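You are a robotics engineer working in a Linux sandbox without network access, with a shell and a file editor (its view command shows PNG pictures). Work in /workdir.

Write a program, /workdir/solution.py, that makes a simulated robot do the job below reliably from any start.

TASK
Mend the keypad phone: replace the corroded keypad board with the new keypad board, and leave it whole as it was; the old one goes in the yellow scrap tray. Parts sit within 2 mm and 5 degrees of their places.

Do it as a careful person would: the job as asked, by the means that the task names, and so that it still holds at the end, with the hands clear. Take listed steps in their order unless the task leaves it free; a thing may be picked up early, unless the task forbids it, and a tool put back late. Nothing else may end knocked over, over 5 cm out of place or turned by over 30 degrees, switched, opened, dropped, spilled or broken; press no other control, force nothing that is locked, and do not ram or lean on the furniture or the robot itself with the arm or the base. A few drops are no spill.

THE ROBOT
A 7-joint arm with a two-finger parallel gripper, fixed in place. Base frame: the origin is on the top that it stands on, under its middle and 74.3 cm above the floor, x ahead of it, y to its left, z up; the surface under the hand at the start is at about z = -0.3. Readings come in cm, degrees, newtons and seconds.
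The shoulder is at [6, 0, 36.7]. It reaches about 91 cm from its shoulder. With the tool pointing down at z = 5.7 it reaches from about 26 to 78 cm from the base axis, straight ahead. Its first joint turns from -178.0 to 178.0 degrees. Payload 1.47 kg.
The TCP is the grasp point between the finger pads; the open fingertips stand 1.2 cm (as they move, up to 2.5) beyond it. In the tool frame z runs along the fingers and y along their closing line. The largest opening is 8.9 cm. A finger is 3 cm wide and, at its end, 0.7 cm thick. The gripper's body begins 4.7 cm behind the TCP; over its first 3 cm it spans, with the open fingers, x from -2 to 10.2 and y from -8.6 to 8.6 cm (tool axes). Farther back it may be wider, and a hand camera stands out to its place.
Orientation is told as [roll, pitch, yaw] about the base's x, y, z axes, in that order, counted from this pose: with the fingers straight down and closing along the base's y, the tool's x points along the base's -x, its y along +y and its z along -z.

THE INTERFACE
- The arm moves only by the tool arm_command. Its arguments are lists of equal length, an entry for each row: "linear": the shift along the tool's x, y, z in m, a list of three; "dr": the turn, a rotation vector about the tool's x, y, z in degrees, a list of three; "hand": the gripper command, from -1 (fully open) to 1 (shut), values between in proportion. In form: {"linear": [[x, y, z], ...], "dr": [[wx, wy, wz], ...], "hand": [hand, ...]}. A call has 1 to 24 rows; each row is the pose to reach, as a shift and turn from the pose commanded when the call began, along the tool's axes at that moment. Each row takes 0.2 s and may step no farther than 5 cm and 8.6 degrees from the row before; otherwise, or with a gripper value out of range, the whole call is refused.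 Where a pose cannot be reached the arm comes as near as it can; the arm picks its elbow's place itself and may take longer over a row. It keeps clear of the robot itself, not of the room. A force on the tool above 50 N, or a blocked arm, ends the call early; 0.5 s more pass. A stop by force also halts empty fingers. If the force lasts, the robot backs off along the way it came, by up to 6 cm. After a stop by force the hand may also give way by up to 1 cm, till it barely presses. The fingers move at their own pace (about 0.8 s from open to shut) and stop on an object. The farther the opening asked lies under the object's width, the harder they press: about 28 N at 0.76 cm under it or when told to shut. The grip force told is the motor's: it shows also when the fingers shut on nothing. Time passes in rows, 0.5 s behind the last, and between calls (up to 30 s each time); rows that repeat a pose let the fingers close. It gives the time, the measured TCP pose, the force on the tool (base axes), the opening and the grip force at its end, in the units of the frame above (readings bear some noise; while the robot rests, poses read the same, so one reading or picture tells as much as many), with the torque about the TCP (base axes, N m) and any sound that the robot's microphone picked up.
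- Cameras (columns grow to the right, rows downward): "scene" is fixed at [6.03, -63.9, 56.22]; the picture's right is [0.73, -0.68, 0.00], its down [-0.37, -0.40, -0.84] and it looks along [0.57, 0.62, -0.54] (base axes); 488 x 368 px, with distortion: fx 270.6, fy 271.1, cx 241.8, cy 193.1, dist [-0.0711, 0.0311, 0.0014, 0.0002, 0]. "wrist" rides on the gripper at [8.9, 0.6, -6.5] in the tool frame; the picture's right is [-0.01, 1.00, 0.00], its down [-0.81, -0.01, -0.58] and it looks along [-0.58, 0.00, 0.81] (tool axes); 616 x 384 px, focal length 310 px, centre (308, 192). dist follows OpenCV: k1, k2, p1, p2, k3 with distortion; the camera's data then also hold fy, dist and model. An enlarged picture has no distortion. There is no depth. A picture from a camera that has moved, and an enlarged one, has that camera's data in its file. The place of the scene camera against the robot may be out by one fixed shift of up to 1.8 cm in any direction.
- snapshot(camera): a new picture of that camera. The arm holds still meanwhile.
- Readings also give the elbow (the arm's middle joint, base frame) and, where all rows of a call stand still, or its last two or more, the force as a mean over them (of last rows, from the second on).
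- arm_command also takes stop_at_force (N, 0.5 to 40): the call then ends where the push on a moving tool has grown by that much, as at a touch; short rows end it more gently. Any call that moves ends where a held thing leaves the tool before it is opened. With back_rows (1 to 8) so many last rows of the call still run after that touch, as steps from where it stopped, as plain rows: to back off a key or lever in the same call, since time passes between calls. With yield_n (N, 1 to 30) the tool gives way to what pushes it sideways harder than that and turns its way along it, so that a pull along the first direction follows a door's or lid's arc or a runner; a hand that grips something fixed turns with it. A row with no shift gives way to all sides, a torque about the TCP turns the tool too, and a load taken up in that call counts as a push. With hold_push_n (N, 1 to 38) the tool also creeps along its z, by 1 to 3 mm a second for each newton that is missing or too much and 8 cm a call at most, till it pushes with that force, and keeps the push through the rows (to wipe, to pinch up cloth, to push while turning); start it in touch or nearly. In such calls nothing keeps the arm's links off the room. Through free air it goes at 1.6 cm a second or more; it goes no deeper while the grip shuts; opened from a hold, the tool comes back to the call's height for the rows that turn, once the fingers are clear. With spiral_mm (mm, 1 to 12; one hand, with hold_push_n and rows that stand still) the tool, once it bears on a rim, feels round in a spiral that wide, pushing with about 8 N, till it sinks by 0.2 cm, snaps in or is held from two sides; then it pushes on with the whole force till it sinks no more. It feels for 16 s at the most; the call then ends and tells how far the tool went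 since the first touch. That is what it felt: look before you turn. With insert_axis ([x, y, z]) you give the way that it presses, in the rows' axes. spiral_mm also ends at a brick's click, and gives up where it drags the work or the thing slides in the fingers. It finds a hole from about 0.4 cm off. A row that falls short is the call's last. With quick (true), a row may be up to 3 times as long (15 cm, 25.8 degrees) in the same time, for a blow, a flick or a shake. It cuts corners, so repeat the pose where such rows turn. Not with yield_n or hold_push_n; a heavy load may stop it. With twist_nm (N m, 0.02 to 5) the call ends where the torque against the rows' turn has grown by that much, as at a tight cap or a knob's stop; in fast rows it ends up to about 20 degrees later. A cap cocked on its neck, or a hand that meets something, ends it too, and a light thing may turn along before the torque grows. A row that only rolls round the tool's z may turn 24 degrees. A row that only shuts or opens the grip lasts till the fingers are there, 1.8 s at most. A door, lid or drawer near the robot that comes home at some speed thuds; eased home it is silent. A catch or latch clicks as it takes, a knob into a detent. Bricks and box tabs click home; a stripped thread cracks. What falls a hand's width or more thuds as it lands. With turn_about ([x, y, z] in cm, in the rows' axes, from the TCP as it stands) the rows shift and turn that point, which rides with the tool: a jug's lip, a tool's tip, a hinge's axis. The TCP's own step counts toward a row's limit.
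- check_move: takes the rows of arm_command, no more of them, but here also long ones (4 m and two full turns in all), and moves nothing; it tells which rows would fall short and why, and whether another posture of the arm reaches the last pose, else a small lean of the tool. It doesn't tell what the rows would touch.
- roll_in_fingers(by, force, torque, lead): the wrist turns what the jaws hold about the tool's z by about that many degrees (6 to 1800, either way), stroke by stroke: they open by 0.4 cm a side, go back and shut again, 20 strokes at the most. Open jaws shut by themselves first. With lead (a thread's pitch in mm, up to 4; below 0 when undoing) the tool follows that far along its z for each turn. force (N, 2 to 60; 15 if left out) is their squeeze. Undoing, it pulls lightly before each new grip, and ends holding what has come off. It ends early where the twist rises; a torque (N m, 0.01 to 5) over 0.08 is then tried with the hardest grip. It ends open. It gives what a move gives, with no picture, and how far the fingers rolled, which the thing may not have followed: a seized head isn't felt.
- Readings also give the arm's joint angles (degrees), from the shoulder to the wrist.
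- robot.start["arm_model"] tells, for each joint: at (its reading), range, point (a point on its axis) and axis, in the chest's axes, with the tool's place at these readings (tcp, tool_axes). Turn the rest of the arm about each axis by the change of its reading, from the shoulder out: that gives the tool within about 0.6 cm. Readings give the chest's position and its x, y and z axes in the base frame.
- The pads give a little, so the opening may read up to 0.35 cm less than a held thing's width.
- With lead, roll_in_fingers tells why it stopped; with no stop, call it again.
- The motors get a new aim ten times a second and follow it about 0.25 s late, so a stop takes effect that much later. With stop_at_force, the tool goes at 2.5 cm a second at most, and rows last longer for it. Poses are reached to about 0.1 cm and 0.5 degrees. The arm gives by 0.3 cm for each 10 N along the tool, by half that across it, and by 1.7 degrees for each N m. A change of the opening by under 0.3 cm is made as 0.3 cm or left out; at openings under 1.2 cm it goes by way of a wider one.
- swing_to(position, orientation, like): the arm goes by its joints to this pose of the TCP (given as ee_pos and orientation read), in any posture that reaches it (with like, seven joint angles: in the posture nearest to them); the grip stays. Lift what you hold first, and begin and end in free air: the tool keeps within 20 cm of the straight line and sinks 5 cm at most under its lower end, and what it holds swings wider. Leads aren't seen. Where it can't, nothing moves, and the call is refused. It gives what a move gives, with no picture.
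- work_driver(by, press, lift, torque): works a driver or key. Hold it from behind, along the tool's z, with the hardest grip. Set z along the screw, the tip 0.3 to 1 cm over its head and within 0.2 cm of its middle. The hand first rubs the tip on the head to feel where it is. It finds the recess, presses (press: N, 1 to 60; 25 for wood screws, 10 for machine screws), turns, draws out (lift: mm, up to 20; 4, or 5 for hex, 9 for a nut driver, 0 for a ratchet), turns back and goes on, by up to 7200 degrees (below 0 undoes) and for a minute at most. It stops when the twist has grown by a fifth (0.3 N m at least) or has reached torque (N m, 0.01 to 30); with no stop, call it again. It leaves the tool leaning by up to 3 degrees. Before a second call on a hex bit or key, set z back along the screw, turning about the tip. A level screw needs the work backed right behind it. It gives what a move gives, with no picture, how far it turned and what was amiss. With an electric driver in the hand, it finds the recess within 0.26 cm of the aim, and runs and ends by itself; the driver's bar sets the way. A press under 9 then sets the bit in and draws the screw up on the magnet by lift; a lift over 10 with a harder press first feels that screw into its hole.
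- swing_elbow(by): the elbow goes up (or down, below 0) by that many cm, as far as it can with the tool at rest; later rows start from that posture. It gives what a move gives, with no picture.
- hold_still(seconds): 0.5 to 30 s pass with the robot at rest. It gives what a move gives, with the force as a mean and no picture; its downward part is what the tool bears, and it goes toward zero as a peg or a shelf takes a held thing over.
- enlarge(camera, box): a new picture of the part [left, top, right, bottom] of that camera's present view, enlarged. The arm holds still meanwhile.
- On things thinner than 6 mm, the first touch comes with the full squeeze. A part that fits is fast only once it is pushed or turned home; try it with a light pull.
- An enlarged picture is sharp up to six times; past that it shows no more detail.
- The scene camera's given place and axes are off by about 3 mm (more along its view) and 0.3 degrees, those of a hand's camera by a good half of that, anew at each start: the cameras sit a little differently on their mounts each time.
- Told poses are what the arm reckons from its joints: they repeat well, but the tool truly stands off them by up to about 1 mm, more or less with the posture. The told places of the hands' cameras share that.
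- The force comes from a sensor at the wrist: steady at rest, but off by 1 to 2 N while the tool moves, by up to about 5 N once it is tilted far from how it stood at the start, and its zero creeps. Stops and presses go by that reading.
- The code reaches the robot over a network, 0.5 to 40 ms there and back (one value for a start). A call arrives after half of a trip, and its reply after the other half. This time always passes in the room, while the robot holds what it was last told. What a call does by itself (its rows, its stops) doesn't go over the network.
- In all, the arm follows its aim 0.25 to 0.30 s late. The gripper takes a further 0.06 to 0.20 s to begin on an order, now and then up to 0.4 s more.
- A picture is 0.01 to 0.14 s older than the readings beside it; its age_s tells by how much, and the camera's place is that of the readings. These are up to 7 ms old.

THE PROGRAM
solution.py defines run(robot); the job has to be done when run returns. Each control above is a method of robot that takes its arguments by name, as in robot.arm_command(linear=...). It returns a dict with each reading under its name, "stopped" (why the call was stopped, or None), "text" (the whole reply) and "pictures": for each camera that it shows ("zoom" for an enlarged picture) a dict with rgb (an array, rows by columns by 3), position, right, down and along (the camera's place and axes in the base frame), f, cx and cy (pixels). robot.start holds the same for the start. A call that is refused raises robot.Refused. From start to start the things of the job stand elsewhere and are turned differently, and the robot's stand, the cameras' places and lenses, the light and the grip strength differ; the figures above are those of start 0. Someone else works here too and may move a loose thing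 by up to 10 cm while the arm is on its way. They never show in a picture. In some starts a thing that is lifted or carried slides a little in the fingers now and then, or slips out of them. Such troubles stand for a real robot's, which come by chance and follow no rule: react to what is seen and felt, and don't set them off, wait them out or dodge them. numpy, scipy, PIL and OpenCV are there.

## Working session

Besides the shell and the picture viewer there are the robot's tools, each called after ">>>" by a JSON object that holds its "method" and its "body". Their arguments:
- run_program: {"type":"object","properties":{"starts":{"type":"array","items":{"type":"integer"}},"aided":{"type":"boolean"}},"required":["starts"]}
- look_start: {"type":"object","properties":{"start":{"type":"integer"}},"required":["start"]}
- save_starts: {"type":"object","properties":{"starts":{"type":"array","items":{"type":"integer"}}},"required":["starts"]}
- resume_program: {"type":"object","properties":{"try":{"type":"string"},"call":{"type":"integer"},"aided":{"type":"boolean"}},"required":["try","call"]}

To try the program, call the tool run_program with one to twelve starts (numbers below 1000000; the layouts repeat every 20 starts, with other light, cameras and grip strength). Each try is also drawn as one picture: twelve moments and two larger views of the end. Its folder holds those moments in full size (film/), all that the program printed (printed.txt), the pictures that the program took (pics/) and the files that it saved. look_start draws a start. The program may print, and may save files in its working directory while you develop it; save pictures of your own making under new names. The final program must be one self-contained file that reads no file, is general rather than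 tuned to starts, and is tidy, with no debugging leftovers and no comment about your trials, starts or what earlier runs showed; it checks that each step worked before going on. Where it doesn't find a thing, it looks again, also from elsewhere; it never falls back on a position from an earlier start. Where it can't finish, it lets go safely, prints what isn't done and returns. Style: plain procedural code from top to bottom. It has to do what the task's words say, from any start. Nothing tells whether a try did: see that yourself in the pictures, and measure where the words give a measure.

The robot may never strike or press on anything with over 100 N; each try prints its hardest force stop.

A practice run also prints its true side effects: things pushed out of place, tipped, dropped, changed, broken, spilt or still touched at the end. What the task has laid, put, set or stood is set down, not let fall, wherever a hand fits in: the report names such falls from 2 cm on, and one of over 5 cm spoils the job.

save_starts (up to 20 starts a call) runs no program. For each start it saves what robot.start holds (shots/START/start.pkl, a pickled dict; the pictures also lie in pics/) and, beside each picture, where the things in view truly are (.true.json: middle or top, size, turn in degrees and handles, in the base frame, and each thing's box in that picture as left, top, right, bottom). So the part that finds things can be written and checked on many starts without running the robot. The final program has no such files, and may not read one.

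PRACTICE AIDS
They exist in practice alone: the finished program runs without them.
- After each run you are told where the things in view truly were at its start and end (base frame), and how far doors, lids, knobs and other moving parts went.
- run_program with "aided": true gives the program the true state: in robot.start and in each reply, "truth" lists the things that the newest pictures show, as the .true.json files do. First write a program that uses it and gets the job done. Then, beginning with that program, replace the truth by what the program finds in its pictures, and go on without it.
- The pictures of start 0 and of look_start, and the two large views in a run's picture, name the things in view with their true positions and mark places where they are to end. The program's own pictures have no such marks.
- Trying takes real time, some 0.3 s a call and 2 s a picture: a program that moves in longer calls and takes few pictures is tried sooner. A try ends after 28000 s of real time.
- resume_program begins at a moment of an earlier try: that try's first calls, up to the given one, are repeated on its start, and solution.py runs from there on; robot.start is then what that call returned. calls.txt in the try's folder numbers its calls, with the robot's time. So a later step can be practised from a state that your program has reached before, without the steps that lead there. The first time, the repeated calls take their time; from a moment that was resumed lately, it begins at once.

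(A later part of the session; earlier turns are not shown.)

```bash
cd /workdir; ls; ls dev src; wc -l src/*; cat dev/t26.py
```

```text
dev
pics
runs
shots
solution.py
src
start0
dev:
L
S
bites.py
build.py
c7.npy
exp.sh
film.py
lib0.py
m.py
m_drop.py
m_orbit.py
m_steep.py
m_twostage.py
models.py
mont.py
pm.py
pp.py
slides.py
src_v1
src_v2
src_v3
sub.py
t1.py
t10.py
t11.py
t12.py
t13.py
t14.py
t15.py
t16.py
t17.py
t18.py
t19.py
t2.py
t20.py
t21.py
t22.py
t23.py
t24.py
t25.py
t26.py
t3.py
t4.py
t5.py
t6.py
t7.py
t8.py
t9.py
t_bow.py
t_cam.py
t_leaf.py
t_reach.py
tail.py
u.py
v.py
wrap.py

src:
a_head.py
b_const.py
c_geom.py
d_shapes.py
d_table.py
e_vision.py
f_motion.py
g_find.py
h_handle.py
i_run.py
   11 src/a_head.py
   29 src/b_const.py
   61 src/c_geom.py
  101 src/d_shapes.py
   51 src/d_table.py
  199 src/e_vision.py
  128 src/f_motion.py
  151 src/g_find.py
  560 src/h_handle.py
   88 src/i_run.py
 1379 total
from v import *
import pickle
log=lambda *a: print(*a)
st=pickle.load(open(glob.glob('/workdir/runs/051_start218/state_new_board_seat*')[0],'rb'))
arm=dict(st); arm['parts']=parts_in(arm['phone'],arm['scale'])
for k,f in st['_poses'].items(): arm['parts'][k].update(f)
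for n in (153,159,165,171,192):
    w=V(f'051_start218/{n}_*')[0]
    look=lambda a,p: w
    print([P(s['at']) for s in recognise(arm,arm['parts']['old board'],4)])
```

```bash
cd /workdir; cat src/a_head* src/b_const* src/c_geom* src/d_* src/e_vision*
```

```text
"""Mend the keypad phone: take it apart, swap its keypad board and rebuild it.

Lengths are in cm and angles in degrees. A pose is a 4 x 4 matrix in the base frame. A thing's
own frame lies under its middle, with x towards the keypad end of the phone and z up.
"""
import itertools

import cv2
import numpy as np
from scipy.spatial.transform import Rotation

FULL_GAP = 8.9
FINGER_WIDTH = 3.0
SHOULDER_X = 6.0
TOOL_AXES = np.diag([-1.0, 1.0, -1.0])   # the tool's axes in the upright frame used for the hand
FAINT_EDGE = 2.0                         # grey levels a pixel
TIGHT = 0.04                             # how near a fitted edge lies to the pictured one
IN_PLANE = [1, 1, 1e-3, 0.01, 0.01, 10]  # how far a fit may shift and turn a pose, axis by axis
PARALLEL = [1, 1, 0.5, 0.01, 0.01, 10]
FREE = [1, 1, 0.5, 8, 8, 10]
SHEET = 0.1                              # thickness of a board and of the dome sheet
ROLL = 76                                # a tilt that tips the earpiece onto its next face
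CRUISE = 4.6                             # height of the TCP over the phone's seam between places
SHELL_SIZE = (11.2, 4.7, 0.95)
BOARD_SIZE = (10.4, 4.0, 0.3)
MAT_SIZE = (15.0, 23.0, 0.42)
TRAY_SIZE = (13.9, 8.5, 2.2)
HOLDER_BLOCKS = [(11.2, 4.7, 2.1), (14.2, 3.8, 1.8), (15.4, 7.4, 1.35), (19.4, 2.2, 0.4)]
LOOKOUT_Z = 35.0
LOOKOUTS = [(20, 36, 35), (15, 26, 35), (20, 50, 35), (0, 32, 0), (50, 38, 35), (-20, 40, 35),
            (-20, 54, 35), (50, 52, 35), (45, 32, 0), (-45, 32, 0), (80, 36, 35)]
TRIES = 30
FEELS = [(0, 0), (0, 0), (0.05, 0), (-0.05, 0), (0, 0.05), (0, -0.05)]

# Searches for a lost part: round which place, where the hand looks from, how far, at what tilts.
SEARCHES = [("last", (-4, 0), 4.4, [0]), ("last", (-7, -2), 4.4, [0, 14, 30]),
            ("last", (-4, 0), 13, [0]), ("midway", (-4, 0), 13, [0]),
            ("last", (-10, 0), 4.4, [0, 20, 40]), ("last", (0, 3), 8.5, [0, 10, 25]),
            ("midway", (-7, 0), 15, [0, 20]), ("last", (-10, -3), 13, [0, 20])]


# ---------------------------------------------------------------- geometry

def pose(x=0.0, y=0.0, z=0.0, yaw=0.0, pitch=0.0, roll=0.0):
    frame = np.eye(4)
    frame[:3, :3] = Rotation.from_euler("xyz", [roll, pitch, yaw], degrees=True).as_matrix()
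    frame[:3, 3] = x, y, z
    return frame


def angles(frame):
    """Yaw, pitch and roll of a pose."""
    return Rotation.from_matrix(frame[:3, :3]).as_euler("xyz", degrees=True)[::-1]


def tilt(frame):
    return np.degrees(np.arccos(np.clip(frame[2, 2], -1, 1)))


def level(frame, z=None):
    """The pose without its tilt, at another height if one is given."""
    return pose(frame[0, 3], frame[1, 3], frame[2, 3] if z is None else z, angles(frame)[0])


def raised(frame, by):
    return pose(z=by) @ frame


def relative(origin, frame):
    return np.linalg.inv(origin) @ frame


def distance(frame, other):
    return np.linalg.norm((frame - other)[:3, 3])


def apply(frame, points):
    return np.asarray(points) @ frame[:3, :3].T + frame[:3, 3]


def nudge(step):
    """The pose for a shift and a rotation vector in radians."""
    frame = pose(*step[:3])
    frame[:3, :3] = Rotation.from_rotvec(step[3:6]).as_matrix()
    return frame


def offset(origin, frame):
    """The step for which origin @ nudge(step) is frame."""
    between = relative(origin, frame)
    return np.r_[between[:3, 3], Rotation.from_matrix(between[:3, :3]).as_rotvec()]


def wrap(angle):
    return (angle + 180.0) % 360.0 - 180.0


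def tip_length(gap):
    """How far the fingertips stand beyond the TCP at this opening."""
    return np.sqrt(5.3 ** 2 - ((gap - 1.9) / 2) ** 2) - 2.78


# ---------------------------------------------------------------- edge models

def outline(x, y, z, length, width, corner=0.0, sign=0, wall=0.0, limit=99.0, pitch=0.16):
    """Points round a level, rounded rectangle: x, y, z, outward normal, sign, wall, limit.

    sign is 1 where the inside is brighter, -1 where it is darker and 0 where that varies. Where
    a side faces the camera, its foot, a wall's height lower, is the edge that shows. An edge is
    hidden if its side faces the camera by a slope over limit (away from it, for a limit below 0).
    """
    rows = []
    half = np.array([length, width]) / 2
    for quarter, normal in enumerate(np.array([(1, 0), (0, 1), (-1, 0), (0, -1)])):
        along = normal[::-1] * [-1, 1]
        straight = abs(along @ half) - max(corner, 0.05)
        count = int(round(2 * straight / pitch))
        for index in range(count):
            shift = straight * ((2 * index + 1) / count - 1)
            rows.append(np.r_[normal * half + along * shift, normal])
        count = int(round(np.pi / 2 * corner / pitch))
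        for index in range(count):
            angle = np.pi / 2 * (quarter + (index + 0.5) / count)
            out = np.array([np.cos(angle), np.sin(angle)])
            rows.append(np.r_[(normal + along) * (half - corner) + corner * out, out])
    return np.array([(x + px, y + py, z, nx, ny, sign, wall, limit) for px, py, nx, ny in rows])


def disc(x, y, z, radius, sign):
    return outline(x, y, z, 2 * radius, 2 * radius, radius, sign)


def scaled(model, scale, across=None):
    return model * [scale, across or scale, scale, 1, 1, 1, scale, 1]


def bowed(model, rise):
    """The model arched across its width, as a soft part is in the jaws."""
    arch = rise * np.cos(np.pi / 2 * model[:, 1] / model[:, 1].max())
    return model + np.outer(arch, [0, 0, 1, 0, 0, 0, 0, 0])


def key_grid(x):
    return [(x + 0.8 * row, 1.1 * column) for row in range(-2, 3) for column in (-1, 0, 1)]


def shell_model():
    return np.vstack([outline(0, 0, 0.93, 11.2, 4.7, 0.53), outline(-2.2, 0, 0.95, 3.38, 2.98),
                      outline(-4.65, 0, 0.95, 0.16, 1.19), outline(2.94, 0, 0.95, 4.07, 3.36)])


def keymat_model():
    base = outline(0, 0, 0.14, 4.6, 3.8, 0.06, wall=0.09)
    return np.vstack([outline(x, y, 0.45, 0.748, 1.04, 0.06, 1, limit=0.12)
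                      for x, y in key_grid(0.2)] + [base[base[:, 0] < 2.0]])


def dome_model():
    return np.vstack([disc(x, y, 0.11, 0.25, 0) for x, y in key_grid(0.2)]
                     + [outline(0, 0, 0.08, 4.6, 3.81, 0, 1, wall=0.04)])


def display_model():
    return np.vstack([outline(-0.2, 0, 0.35, 3.4, 3.0, 0, -1), outline(1.86, 0, 0.35, 0.49, 1.8),
                      outline(0, 0, 0.33, 4.21, 3.4, 0.1, limit=0.01)])


def earpiece_model():
    return np.vstack([outline(0, 0, 0.35, 0.365, 1.0, 0.07, 1, pitch=0.08),
                      outline(0, 0, 0.32, 0.7, 1.41, 0.13, -1, wall=0.28, pitch=0.08)])


def dark_block(length, width, height, corner):
    """The edge model and size of the earpiece with a plain face up; its ends count as its sides."""
    sides, ends = (outline(0, 0, height, length, width, corner, -1, height - 0.04, pitch=side / 16)
                   for side in (width, length))
    model = np.vstack([sides[np.abs(sides[:, 3]) > 0.7], ends[np.abs(ends[:, 4]) > 0.7]])
    return model, (length, width, height)


def board_model():
    brackets = outline(-2.0, 0, 0.32, 4.42, 3.65, 0, 1, wall=0.2)
    at_corners = (np.abs(brackets[:, 0] + 2.0) > 1.66) & (np.abs(brackets[:, 1]) > 1.27)
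    return np.vstack([outline(0, 0, 0.1, 10.38, 4.0, 0.2, wall=0.03), brackets[at_corners],
                      outline(-4.64, 0, 0.265, 0.87, 1.61, 0, 1, wall=0.14)])


def contacts_model():
    return np.vstack([disc(x, y, 0.12, 0.265, 1) for x, y in key_grid(2.95)])


def mat_model():
    pads = [outline(x, -0.33, 0, 3.32, 2.78, 0.5, 1) for x in (-3.75, 3.75)]
    bars = [outline(x, 7.7, 0, 0.77, 5.42, 0.1, 1) for x in (-3.75, 3.75)]
    return np.vstack(pads + bars + [outline(-2.76, -7.95, 0, 3.14, 2.39, 0.5, 1),
                                    outline(3.95, -7.95, 0, 0.45, 1.1, 0, 1),
                                    outline(0, 0, -0.75, 13.55, 23.05, 0.5, 0, 0.35, pitch=0.25)])


def tray_model():
    return np.vstack([outline(0, 0, 2.15, 13.9, 8.46, 0.8, wall=1.9),
                      outline(0, 0, 2.2, 13.4, 7.9, 0.6, pitch=0.4)])


# ---------------------------------------------------------------- the parts

def hold(height, x=0.0, pitch=0.0, turn=0.0, width=None):
    """A way to hold a part: where the fingertips go, their pitch and turn, and the width between
    them if that is not the part's whole width. At a steep pitch their corners bite at a low edge.
    """
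    return dict(height=height, x=x, pitch=pitch, turn=turn, width=width, bite=pitch >= 20)


# Each part at its nominal size.
#   faces: its edge model and size when upright and, if it can tumble, on its other faces
#   seen: the share of its edges that shows that it is there
#   seat: its x and z in the phone; depth: how far it sinks past the tops of its guides
#   proud: how far it may stand above its seat
#   spare: its rest on the spare mat; slack: how far off its rest it may lie
#   holds: in its seat, on its rest, and then those to try wherever else it lies
#   room, squeeze: how much wider and narrower than the held width the jaws go
#   soft: it bends, so it takes only the lightest grip
#   sink: how far the hand may go on past the part's place to feel it land
#   cruise: the least height of the TCP over the phone's seam between its seat and its rest
RIGID = dict(squeeze=0.25, soft=False, sink=0.4, proud=0.15, slack=1.2, seen=0.5, cruise=3.4)
SOFT = dict(RIGID, squeeze=0.085, soft=True)
BOARD = dict(RIGID, seat=(0, 0.3), depth=0.45, room=0.7, seen=0.4,
             holds=[hold(-0.26), hold(-0.4), hold(-0.2), hold(0.11, -0.1, 20, width=3.65),
                    hold(-0.2, 2.8), hold(-0.2, -2.8)])
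PARTS = {
    "front shell": dict(
        RIGID, faces=[(shell_model(), SHELL_SIZE)], seat=(0, 0), depth=1.0, proud=0.5,
        spare=(0, 7.7), room=1.1, squeeze=0.9, cruise=4.2,
        holds=[hold(0.16, x) for x in (0, 0, 0, 2.5, -2.5)] + [hold(0.55)]),
    "keymat": dict(
        SOFT, faces=[(keymat_model(), (4.6, 3.8, 0.5))], seat=(2.75, 0.52), depth=0.3,
        spare=(-3.75, -0.33), room=0.8, sink=0.05, holds=[hold(0.2, 0.2, width=3.27)] * 5),
    "dome sheet": dict(
        SOFT, faces=[(dome_model(), (4.6, 3.8, 0.12))], seen=0.42, seat=(2.75, 0.42), depth=0.6,
        spare=(3.75, -0.33), room=0.6, sink=-0.14, holds=[hold(0, pitch=60), hold(-0.18)] * 3),
    "display": dict(
        RIGID, faces=[(display_model(), (4.2, 3.4, 0.35))], seat=(-2.0, 0.42), depth=0.22,
        room=0.8, holds=[hold(0.05)] * 2 + [hold(0.05, x, turn=turn) for x in (0, 1.3, -1.3)
                                            for turn in (0, 90)]),
    "earpiece": dict(
        RIGID, faces=[(earpiece_model(), (0.7, 1.4, 0.35)), dark_block(0.66, 1.4, 0.35, 0.12),
                      dark_block(0.35, 1.39, 0.7, 0)], seat=(-4.64, 0.42), depth=0.2, room=0.6,
        holds=[hold(0.165, -0.25, -11)] + [hold(0.1, -0.25, -11, turn)
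                                           for turn in (0, 0, 180, 90, 270)]),
    "old board": dict(BOARD, faces=[(board_model(), BOARD_SIZE)], slack=2.8),
    "new board": dict(BOARD, faces=[(np.vstack([board_model(), contacts_model()]), BOARD_SIZE)]),
}
ON_BOARD = ["earpiece", "display", "dome sheet", "keymat"]

# ---------------------------------------------------------------- matching models to pictures

def project(view, points):
    local = apply(np.linalg.inv(view["camera"]), points)
    return view["centre"] + view["f"] * local[..., :2] / np.maximum(local[..., 2:], 0.5)


def camera_pose(picture):
    frame = pose(*picture["position"])
    axes = np.c_[picture["right"], picture["down"], picture["along"]]
    frame[:3, :3] = Rotation.from_matrix(axes).as_matrix()
    return frame


def make_view(picture, hand, gap, mount):
    """A picture with its camera's pose and a mask of what the fingers leave free."""
    rgb = np.asarray(picture["rgb"], np.float32)
    view = {"rgb": rgb, "smooth": cv2.GaussianBlur(rgb, (0, 0), 0.8),
            "camera": hand @ mount, "hand": hand, "f": picture["f"],
            "centre": np.array([picture["cx"], picture["cy"]]) - 0.5,
            "free": np.ones(rgb.shape[:2], np.float32)}
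    tip = -tip_length(gap)
    for side in (-1, 1):
        for thick, low in ((0.8, tip - 0.05), (1.5, tip + 1.4), (4.0, tip + 3.0)):
            corners = [(x, side * (gap / 2 + y), z) for x in (-1.7, 1.7)
                       for y in (-0.04, thick) for z in (low, 4.0)]
            hull = cv2.convexHull(project(view, apply(hand, corners)).astype(np.int32))
            cv2.fillConvexPoly(view["free"], hull, 0.0)
    view["free"][[0, 1, -2, -1], :] = view["free"][:, [0, 1, -2, -1]] = 0
    return view


def sample(image, pixels):
    pixels = pixels.astype(np.float32)
    return cv2.remap(image, pixels[..., 0], pixels[..., 1], cv2.INTER_LINEAR)


def plan_view(view, frame, half, cell):
    """The picture laid into a pose's x-y plane, rows along y, and where it is valid."""
    ticks = np.arange(-int(half / cell), int(half / cell) + 1) * cell
    x, y = np.meshgrid(ticks, ticks)
    pixels = project(view, apply(frame, np.stack([x, y, 0 * x], -1)))
    per_cell = cell * view["f"] / np.linalg.norm(view["camera"][:3, 3] - frame[:3, 3])
    image = cv2.GaussianBlur(view["rgb"], (0, 0), max(0.5, 0.35 * per_cell))
    return sample(image, pixels), sample(view["free"], pixels) > 0.99


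def seen_edges(model, frame, view):
    """A model's edge points as this view shows them, and which of them are in sight."""
    eye = apply(np.linalg.inv(frame), view["camera"][:3, 3])
    points = model[:, :3].copy()
    towards = eye - points
    facing = (towards[:, :2] * model[:, 3:5]).sum(1) / np.abs(towards[:, 2])
    points[:, 2] -= np.where(facing > 0, model[:, 6], 0.0)
    return points, facing * np.sign(model[:, 7]) < np.abs(model[:, 7])


def search(view, model, guess, reach, swing, cell, count=1):
    """The best matches of a model in the plane of a guess, within a reach and a turn."""
    top = np.median(model[:, 2])
    radius = np.hypot(model[:, 0], model[:, 1]).max() + 0.5
    rim = int(radius / cell) + 1
    plane = guess @ pose(z=top)
    image, valid = plan_view(view, plane, (rim + int(reach / cell) + 1.5) * cell, cell)
    image = cv2.GaussianBlur(image, (0, 0), 0.8)
    valid = cv2.erode(valid.astype(np.uint8), np.ones((5, 5), np.uint8)).astype(np.float32)
    gx, gy = (cv2.Sobel(image, cv2.CV_32F, a, 1 - a) / 8 for a in (1, 0))
    bx, by = (cv2.Sobel(image.max(2), cv2.CV_32F, a, 1 - a) / 8 for a in (1, 0))
    xx, yy, xy = (gx * gx).mean(2), (gy * gy).mean(2), (gx * gy).mean(2)
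    signed = valid / np.sqrt(bx * bx + by * by + FAINT_EDGE ** 2)
    either = valid / (xx + yy + FAINT_EDGE ** 2)
    field = np.dstack([bx * signed, by * signed, (xx - yy) * either, 2 * xy * either])
    eye = apply(np.linalg.inv(plane), view["camera"][:3, 3])
    steps = int(np.ceil(swing / min(6.0, np.degrees(1.5 * cell / radius))))
    found = []
    for yaw in np.linspace(-swing, swing, 2 * steps + 1):
        turn = pose(yaw=yaw)
        points, shown = seen_edges(model, guess @ turn, view)
        points = apply(turn, points[shown] - [0, 0, top])
        flat = eye[:2] + (points[:, :2] - eye[:2]) * eye[2] / (eye[2] - points[:, 2:])
        col, row = np.clip(np.round(flat / cell).astype(int) + rim, 0, 2 * rim).T
        nx, ny = (model[shown, 3:5] @ turn[:2, :2].T).T
        sign = model[shown, 5]
        marks = np.c_[-sign * nx, -sign * ny, (sign == 0) * (nx * nx - ny * ny),
                      (sign == 0) * 2 * nx * ny, np.ones(len(sign))]
        stamp = np.zeros((2 * rim + 1, 2 * rim + 1, 5), np.float32)
        np.add.at(stamp, (row, col), marks)
        in_sight = cv2.matchTemplate(valid, stamp[..., 4].copy(), cv2.TM_CCORR)
        score = cv2.matchTemplate(field, stamp[..., :4].copy(), cv2.TM_CCORR)
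        score /= np.maximum(in_sight, 0.6 * len(sign))
        for _ in range(count):
            _, best, _, (u, v) = cv2.minMaxLoc(score)
            middle = (len(score) - 1) / 2
            found.append((best, guess @ pose((u - middle) * cell, (v - middle) * cell, 0, yaw)))
            cv2.circle(score, (u, v), 5, -1.0, -1)
    matches = []
    for best, frame in sorted(found, key=lambda match: -match[0]):
        apart = (offset(other, frame) for _, other in matches)
        if all(np.hypot(*step[:2]) + abs(step[5]) * radius > 6 * cell for step in apart):
            matches.append((best, frame))
            if len(matches) == count:
                break
    return matches


def edge_errors(view, model, frame, window):
    """Look across each model edge, by up to a window, for the edge in the picture.

    Gives the model points in sight, how far off each is (cm, across the line of sight), how
    that changes as the point moves (base axes), and how clear its edge is (0 to 1).
    """
    points, shown = seen_edges(model, frame, view)
    world = apply(frame, points)
    pixels = project(view, world)
    shown &= sample(view["free"], pixels[None])[0] > 0.99
    if not shown.any():
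        return np.zeros((0, 3)), np.zeros(0), np.zeros((0, 3)), np.zeros(0)
    model, points, world, pixels = model[shown], points[shown], world[shown], pixels[shown]
    slopes = np.stack([project(view, world + 1e-3 * axis) - pixels for axis in np.eye(3)], 2) * 1e3
    outward = np.einsum("nij,nj->ni", slopes, model[:, 3:5] @ frame[:3, :2].T)
    along = np.einsum("nij,nj->ni", slopes, (model[:, [4, 3]] * [-1, 1]) @ frame[:3, :2].T)
    along /= np.linalg.norm(along, axis=1, keepdims=True)
    across = along[:, ::-1] * [1, -1]
    across *= np.sign((across * outward).sum(1, keepdims=True))
    per_cm = view["f"] / np.linalg.norm(world.mean(0) - view["camera"][:3, 3])
    half = max(2.0, window * per_cm)
    ticks = np.arange(-int(2 * half) - 3, int(2 * half) + 4) / 2
    lines = pixels[:, None] + ticks[:, None] * across[:, None]
    profile = np.mean([sample(view["smooth"], lines + shift * along[:, None])
                       for shift in np.linspace(-0.03, 0.03, 3) * per_cm], 0)
    change = profile[:, :-2] - profile[:, 2:]
    darker = profile[:, :-2].max(2) - profile[:, 2:].max(2)
    strength = np.sqrt((change ** 2).mean(2)) * (darker * model[:, 5:6] >= 0)
    before, middle, after = strength[:, :-2], strength[:, 1:-1], strength[:, 2:]
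    ticks = ticks[2:-2]
    peaks = (middle > before) & (middle >= after) & (sample(view["free"], lines)[:, 2:-2] > 0.99)
    best = np.argmax(peaks * np.sqrt(middle) * np.exp(-0.7 * (ticks / half) ** 2), 1)
    at = np.arange(len(best)), best
    bend = np.minimum(before[at] - 2 * middle[at] + after[at], -1e-6)
    error = ticks[best] + np.clip(0.25 * (before[at] - after[at]) / bend, -0.25, 0.25)
    clear = peaks[at] * np.clip(middle[at] / FAINT_EDGE - 0.4, 0, 1)
    return points, error / per_cm, np.einsum("ni,nij->nj", across, slopes) / per_cm, clear


def pose_slopes(points, slopes, frame):
    local = slopes @ frame[:3, :3]
    return np.c_[local, np.cross(points, local)]


def robust_step(slopes, errors, clear, window, drift, spread):
    """Least squares that discounts stray edges and holds on to a prior."""
    step = np.zeros(len(spread))
    for width in np.array([1.0, 0.6, 0.4, 0.3]) * window:
        weight = clear / (1 + ((errors - slopes @ step) / width) ** 2) ** 2 / window ** 2
        normal = slopes.T @ (slopes * weight[:, None]) + np.diag(spread ** -2.0)
        step = np.linalg.solve(normal, slopes.T @ (weight * errors) - drift / spread ** 2)
    return step


def fit(views, model, start, spread, window=0.15):
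    """Refine a pose on one or more views; the score is the share of edges that are found."""
    spread = np.r_[spread[:3], np.radians(spread[3:])]
    frame = start
    for width in np.geomspace(window, TIGHT, 6):
        parts = [edge_errors(view, model, frame, width) for view in views]
        points, errors, slopes, clear = map(np.concatenate, zip(*parts))
        slopes = pose_slopes(points, slopes, frame)
        step = robust_step(slopes, errors, clear, width, offset(start, frame), spread)
        frame = frame @ nudge(step)
    due = sum(seen_edges(model, frame, view)[1].sum() for view in views)
    hits = clear * np.exp(-((errors - slopes @ step) / (0.6 * TIGHT)) ** 2)
    return frame, hits.sum() / max(len(hits), 0.4 * due)


def calibrate(views, model, frame, scale, mount):
    """Solve for a thing's pose and size together with the camera's pose on the hand."""
    spread = np.array([5, 5, 5, 0.003, 0.003, 1, 0.2, 0.3, 0.3, 0.3, 0.006, 0.006, 0.006])
    correction = np.eye(4)
    own = [view["found"] for view in views]
    for width in np.geomspace(0.2, TIGHT, 8):
        rows = []
        for view, first in zip(views, own):
            view["camera"] = view["hand"] @ mount @ correction
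            seen = frame if first is None else first
            points, errors, slopes, clear = edge_errors(view, scaled(model, scale), seen, width)
            world = apply(frame, points)
            errors = errors + ((apply(seen, points) - world) * slopes).sum(1)
            in_camera = apply(np.linalg.inv(view["camera"]), world)
            growth = (slopes * (world - frame[:3, 3])).sum(1) / scale
            rows.append((np.c_[pose_slopes(points, slopes, frame), growth,
                               -pose_slopes(in_camera, slopes, view["camera"])], errors, clear))
        drift = np.r_[offset(level(frame), frame), scale - 1, offset(np.eye(4), correction)]
        width = width if own[0] is None else 0.6
        step = robust_step(*map(np.concatenate, zip(*rows)), width, drift, spread)
        frame, scale = frame @ nudge(step), scale + step[6]
        correction = correction @ nudge(step[7:])
        own = [None] * len(views)
    return frame, scale, mount @ correction
```

```bash
cd /workdir; cat src/f_* src/g_*
```

```text
# ---------------------------------------------------------------- moving the arm

def hand_pose(reading):
    return pose(*reading["ee_pos"], *reading["orientation"][::-1])


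def connect(robot):
    """All that is known of the arm: its commanded pose and opening, readings and camera."""
    hand = hand_pose(robot.start)
    arm = {"robot": robot, "aim": hand, "gap": robot.start["finger_gap"], "reading": robot.start,
           "load": None, "mount": relative(hand, camera_pose(robot.start["pictures"]["wrist"]))}
    arm["lens"] = look(arm)
    return arm


def bearing(frame):
    return np.degrees(np.arctan2(frame[1, 3], frame[0, 3] - SHOULDER_X))


def wrist_angle(hand):
    """About where the last joint stands for this pose of the hand."""
    return wrap(bearing(hand) - angles(hand)[0] - 180.0)


def rows_for(arm, path):
    steps = np.array([offset(arm["aim"], frame) for frame in path])
    return {"linear": (steps[:, :3] @ TOOL_AXES / 100).tolist(),
            "dr": np.degrees(steps[:, 3:] @ TOOL_AXES).tolist(),
            "hand": [float(np.clip(1 - 2 * arm["gap"] / FULL_GAP, -1, 1))] * len(path)}


def in_reach(arm, path):
    return "fall short" not in arm["robot"].check_move(**rows_for(arm, path))["text"]


def follow(arm, path, **options):
    """Run through a list of poses; tells whether the last one was reached without a stop."""
    for first in range(0, len(path), 24):
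        part = path[first:first + 24]
        reading = arm["reading"] = arm["robot"].arm_command(**rows_for(arm, part), **options)
        if "out of reach" in reading["text"]:
            brief(arm, 'REACH') #D
            arm["aim"] = hand_pose(reading)
            return False
        if reading["stopped"]:
            if 'asked' not in reading['text']: brief(arm, 'STOPPED') #D
            here = hand_pose(reading)
            near = min([arm["aim"]] + part, key=lambda frame: np.abs(frame - here).sum())
            arm["aim"] = pose(*(here - near)[:3, 3]) @ near
            return False
        arm["aim"] = part[-1]
    return True


def glide(arm, target, step=3.0, **options):
    """Move in a line, easing in and out, and turn the way that the wrist's range allows."""
    start, end = (np.r_[frame[:3, 3], angles(frame)] for frame in (arm["aim"], target))
    change = end - start
    change[3] = (bearing(target) - wrist_angle(target)
                 - bearing(arm["aim"]) + wrist_angle(arm["aim"]))
    rows = max(np.linalg.norm(change[:3]) / step, np.linalg.norm(change[3:]) / 7.0)
    shares = (1 - np.cos(np.linspace(0, np.pi, int(np.pi / 2 * rows) + 2)[1:])) / 2
    return follow(arm, [pose(*(start + share * change)) for share in shares], **options)


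def swing(arm, target):
    """Go by the joints, into the posture with the elbow up; in a line where that is refused."""
    try:
        arm["reading"] = arm["robot"].swing_to(
            position=target[:3, 3].tolist(), orientation=angles(target)[::-1].tolist(),
            like=[bearing(target), 0, 0, 110, 0, 60, wrist_angle(target)])
        arm["aim"] = target
    except arm["robot"].Refused:
        log('SWING REFUSED') #D
        glide(arm, target)


def set_gap(arm, gap):
    arm["gap"] = gap
    aim = arm["aim"]
    for _ in range(3):
        if follow(arm, [aim] * 4):
            break


def rest(arm):
    arm["reading"] = arm["robot"].hold_still(seconds=0.5)


def settle(arm, target, across=0.03, height=0.05, lean=0.4, tries=30):
    """Hop on the spot until the hand, which lands a little differently each time, is in place."""
    unloaded = np.array(arm["reading"]["ft_force"])
    glide(arm, target, step=0.6)
    limits = np.r_[across, across, height, np.radians([lean, 0.5, 0.3])]
    for attempt in range(tries):
        miss = offset(hand_pose(arm["reading"]), target)
        touching = np.linalg.norm(arm["reading"]["ft_force"] - unloaded) > 2.5
        if touching or np.all(np.abs(miss) < limits * (1 + (attempt / tries) ** 2)):
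            break
        better = target @ nudge(miss * [0.4, 0.4, 0.4, 0.25, 0.25, 0.25])
        follow(arm, [raised(better, 0.2), better, better])
        arm["aim"] = target


def touch(arm, depth, force=2.0):
    """Sink by up to this depth; tells whether the tool met something."""
    count = int(depth / 0.1) + 1
    path = [raised(arm["aim"], -depth * (row + 1) / count) for row in range(count)]
    return not follow(arm, path, stop_at_force=force)


def look(arm, points=None):
    """A view from the hand camera at rest, enlarged on these points if any are given."""
    rest(arm)
    hand = hand_pose(arm["reading"])
    if points is None:
        picture = arm["robot"].snapshot(camera="wrist")["pictures"]["wrist"]
    else:
        lens = arm["lens"]
        size = np.array(lens["free"].shape[::-1])
        pixels = project(lens, apply(lens["hand"] @ np.linalg.inv(hand), points))
        half = size / 2 * np.clip(((np.ptp(pixels, axis=0) + 20) / size).max(), 1 / 6, 0.9)
        middle = np.clip((pixels.min(0) + pixels.max(0)) / 2, half, size - half)
        box = np.r_[middle - half, middle + half].round().astype(int).tolist()
        picture = arm["robot"].enlarge(camera="wrist", box=box)["pictures"]["zoom"]
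    return make_view(picture, hand, arm["reading"]["finger_gap"], arm["mount"])


# ---------------------------------------------------------------- finding things

def corners(frame, size, margin=0.0):
    return apply(frame, [(x * (size[0] / 2 + margin), y * (size[1] / 2 + margin), z * size[2])
                         for x in (-1, 1) for y in (-1, 1) for z in (0, 1)])


def extent(model):
    return np.abs(model[:, :3]).max(0) * [2, 2, 1]


def best_matches(view, models, guesses, reach, swing, cell, count=1):
    found = [(score, frame, model) for model in models for guess in guesses
             for score, frame in search(view, model, guess, reach, swing, cell, count)]
    return sorted(found, key=lambda match: -match[0])


def hunt(arm, name, models, guess, turn, least):
    """Search from high above, from one lookout after another; gives the pose and its model."""
    lookouts = [pose(SHOULDER_X, yaw=angle) @ pose(radius, 0, LOOKOUT_Z, 180, pitch)
                for angle, radius, pitch in LOOKOUTS]
    for lookout in lookouts:
        if np.abs(lookout - arm["aim"]).max() > 1:
            glide(arm, raised(arm["aim"], LOOKOUT_Z + 3 - arm["aim"][2, 3]))
            swing(arm, lookout)
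        view = look(arm)
        under = pose(*view["camera"][:2, 3], guess[2, 3], angles(guess)[0])
        middling = models[len(models) // 2]
        for rough, frame, _ in best_matches(view, [middling], [under], 32, turn, 0.25, 3):
            if "phone" in arm and np.linalg.norm((frame - arm["phone"])[:2, 3]) < 6:
                continue
            close = look(arm, corners(frame, extent(middling), 2.5))
            score, frame, model = best_matches(close, models, [frame], 1.2, 5, 0.08)[0]
            log('hunt', name, round(rough, 2), round(score, 2), P(frame)[:4]) #D
            if score > least:
                return frame, model
    raise RuntimeError(f"the {name} was not found")


def facing(*frames):
    """No turn, or a half turn of the hand where the wrist's range calls for it at these poses."""
    return min(pose(), pose(yaw=180),
               key=lambda turn: max(162, *(abs(wrist_angle(frame @ turn)) for frame in frames)))


def camera_outward(frame):
    """The pose, turned by half where that brings the hand's camera to the far side."""
    return min(frame, frame @ pose(yaw=180), key=lambda hand: abs(wrist_angle(hand)))


def awkward(arm):
    """Whether the elbow has sunk or the wrist has flipped, as a leaning grip may leave them."""
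    _, _, upper_arm, _, forearm, wrist, _ = arm["reading"]["joint angles"]
    return tilt(arm["aim"]) < 15 and (abs(upper_arm) > 45 or abs(forearm) > 100 or wrist < -25)


def travel(arm, target, step=3.0, cruise=CRUISE):
    """Go up, across and carefully down to a pose; tells whether it was reached."""
    phone = arm["phone"]
    if awkward(arm) and not arm["load"]:
        log('UNWIND', arm['reading']['joint angles']) #D
        glide(arm, level(arm["aim"], LOOKOUT_Z))
    if arm["aim"][2, 3] > phone[2, 3] + 22:
        above = pose(*phone[:2, 3], arm["aim"][2, 3], bearing(phone) + 180)
        swing(arm, above)
        glide(arm, level(above, phone[2, 3] + 14))
    if np.linalg.norm((target - arm["aim"])[:2, 3]) > 1 or tilt(relative(arm["aim"], target)) > 15:
        here, there = (raised(end, max(0, phone[2, 3] + cruise - end[2, 3]))
                       for end in (arm["aim"], target))
        risen = distance(here, arm["aim"]) < 0.01 or glide(arm, here, step)
        if (arm["load"] and not risen) or not glide(arm, there, step):
            return False
    return np.abs(target - arm["aim"]).max() < 0.01 or glide(arm, target, 0.8, stop_at_force=6)


def find_phone(arm):
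    """Find the phone, and learn from it the size of the parts and how the camera is mounted."""
    sizes = [scaled(shell_model(), size) for size in np.linspace(0.91, 1.09, 7)]
    arm["phone"], model = hunt(arm, "phone", sizes, pose(z=1.8), 180, 0.78)
    scale = extent(model)[0] / extent(shell_model())[0]
    rough = arm["phone"]
    hands = [rough @ pose(yaw=90 * quarter) for quarter in range(4)]
    views = []
    for index, hand in enumerate(sorted(hands, key=wrist_angle)):
        hand = hand @ pose(yaw=wrist_angle(hand) - np.clip(wrist_angle(hand), -140, 140))
        for height in (16, 7) if index % 2 == 0 else (7, 16):
            travel(arm, raised(hand, height))
            view = look(arm, corners(rough, extent(model), 0.5 if views else 2.0))
            guesses = [raised(rough, z) for z in ((0,) if views else np.linspace(-1.5, 1.5, 7))]
            _, found, model = best_matches(view, [model], guesses, 1.5, 4, 0.07)[0]
            rough, score = fit([view], model, found, [1, 1, 1, 0.5, 0.5, 10])
            log('cal', round(score, 2), P(rough)) #D
            view["found"] = rough
            if score > 0.5:
                views.append(view)
    if len(views) < 5:
        raise RuntimeError("the phone could not be measured")
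    phone, arm["scale"], mount = calibrate(views, shell_model(), level(rough), scale, arm["mount"])
    arm["phone"] = level(phone)
    error = feel_shell(arm) - phone[2, 3]
    log('CAL', P(phone), arm["scale"], P(relative(arm["mount"], mount)), 'touch', error) #D
    arm["mount"] = raised(mount, error)
    arm["phone"] = raised(arm["phone"], error)


def over_shell(arm):
    """Bring the fingertips just over the shell's two long edges, clear of the keys and window."""
    set_gap(arm, 3.3 * arm["scale"])
    top = SHELL_SIZE[2] * arm["scale"] + tip_length(arm["gap"])
    hand = arm["phone"] @ pose(x=-0.7 * arm["scale"], z=top) @ facing(arm["phone"])
    travel(arm, raised(hand, 1.2))
    return top


def feel_shell(arm):
    """The height of the foot of the shell on the phone, by a light touch on its top."""
    top = over_shell(arm)
    if not touch(arm, 2.2):
        raise RuntimeError("the shell was not felt where it was seen")
    rest(arm)
    brief(arm, 'felt') #D
    height = arm["reading"]["ee_pos"][2] - top
    glide(arm, raised(arm["aim"], 2))
    return height


def find_mat(arm):
    """The pose of the tops of the spare mat's rests, and how the mat is stretched."""
    sizes = np.linspace(0.925, 1.075, 5)
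    models = [scaled(mat_model(), x, y) for x in sizes for y in sizes]
    guess = raised(arm["phone"], -0.93 * arm["scale"])
    mat, model = hunt(arm, "spare mat", models, guess, 12, 0.58)
    return mat, extent(model)[:2] / extent(mat_model())[:2]


def table_top(arm):
    return raised(arm["phone"], -2.1 * arm["scale"])


def find_tray(arm):
    """The pose of the scrap tray's floor."""
    model = scaled(tray_model(), arm["scale"])
    return raised(hunt(arm, "scrap tray", [model], table_top(arm), 90, 0.78)[0], 0.4)


def find_new_board(arm):
    """Find the board that lies outside the phone and has clean contacts."""
    model = arm["parts"]["new board"]["model"]
    return hunt(arm, "new board", [model], raised(arm["phone"], -arm["scale"]), 180, 0.68)[0]
```

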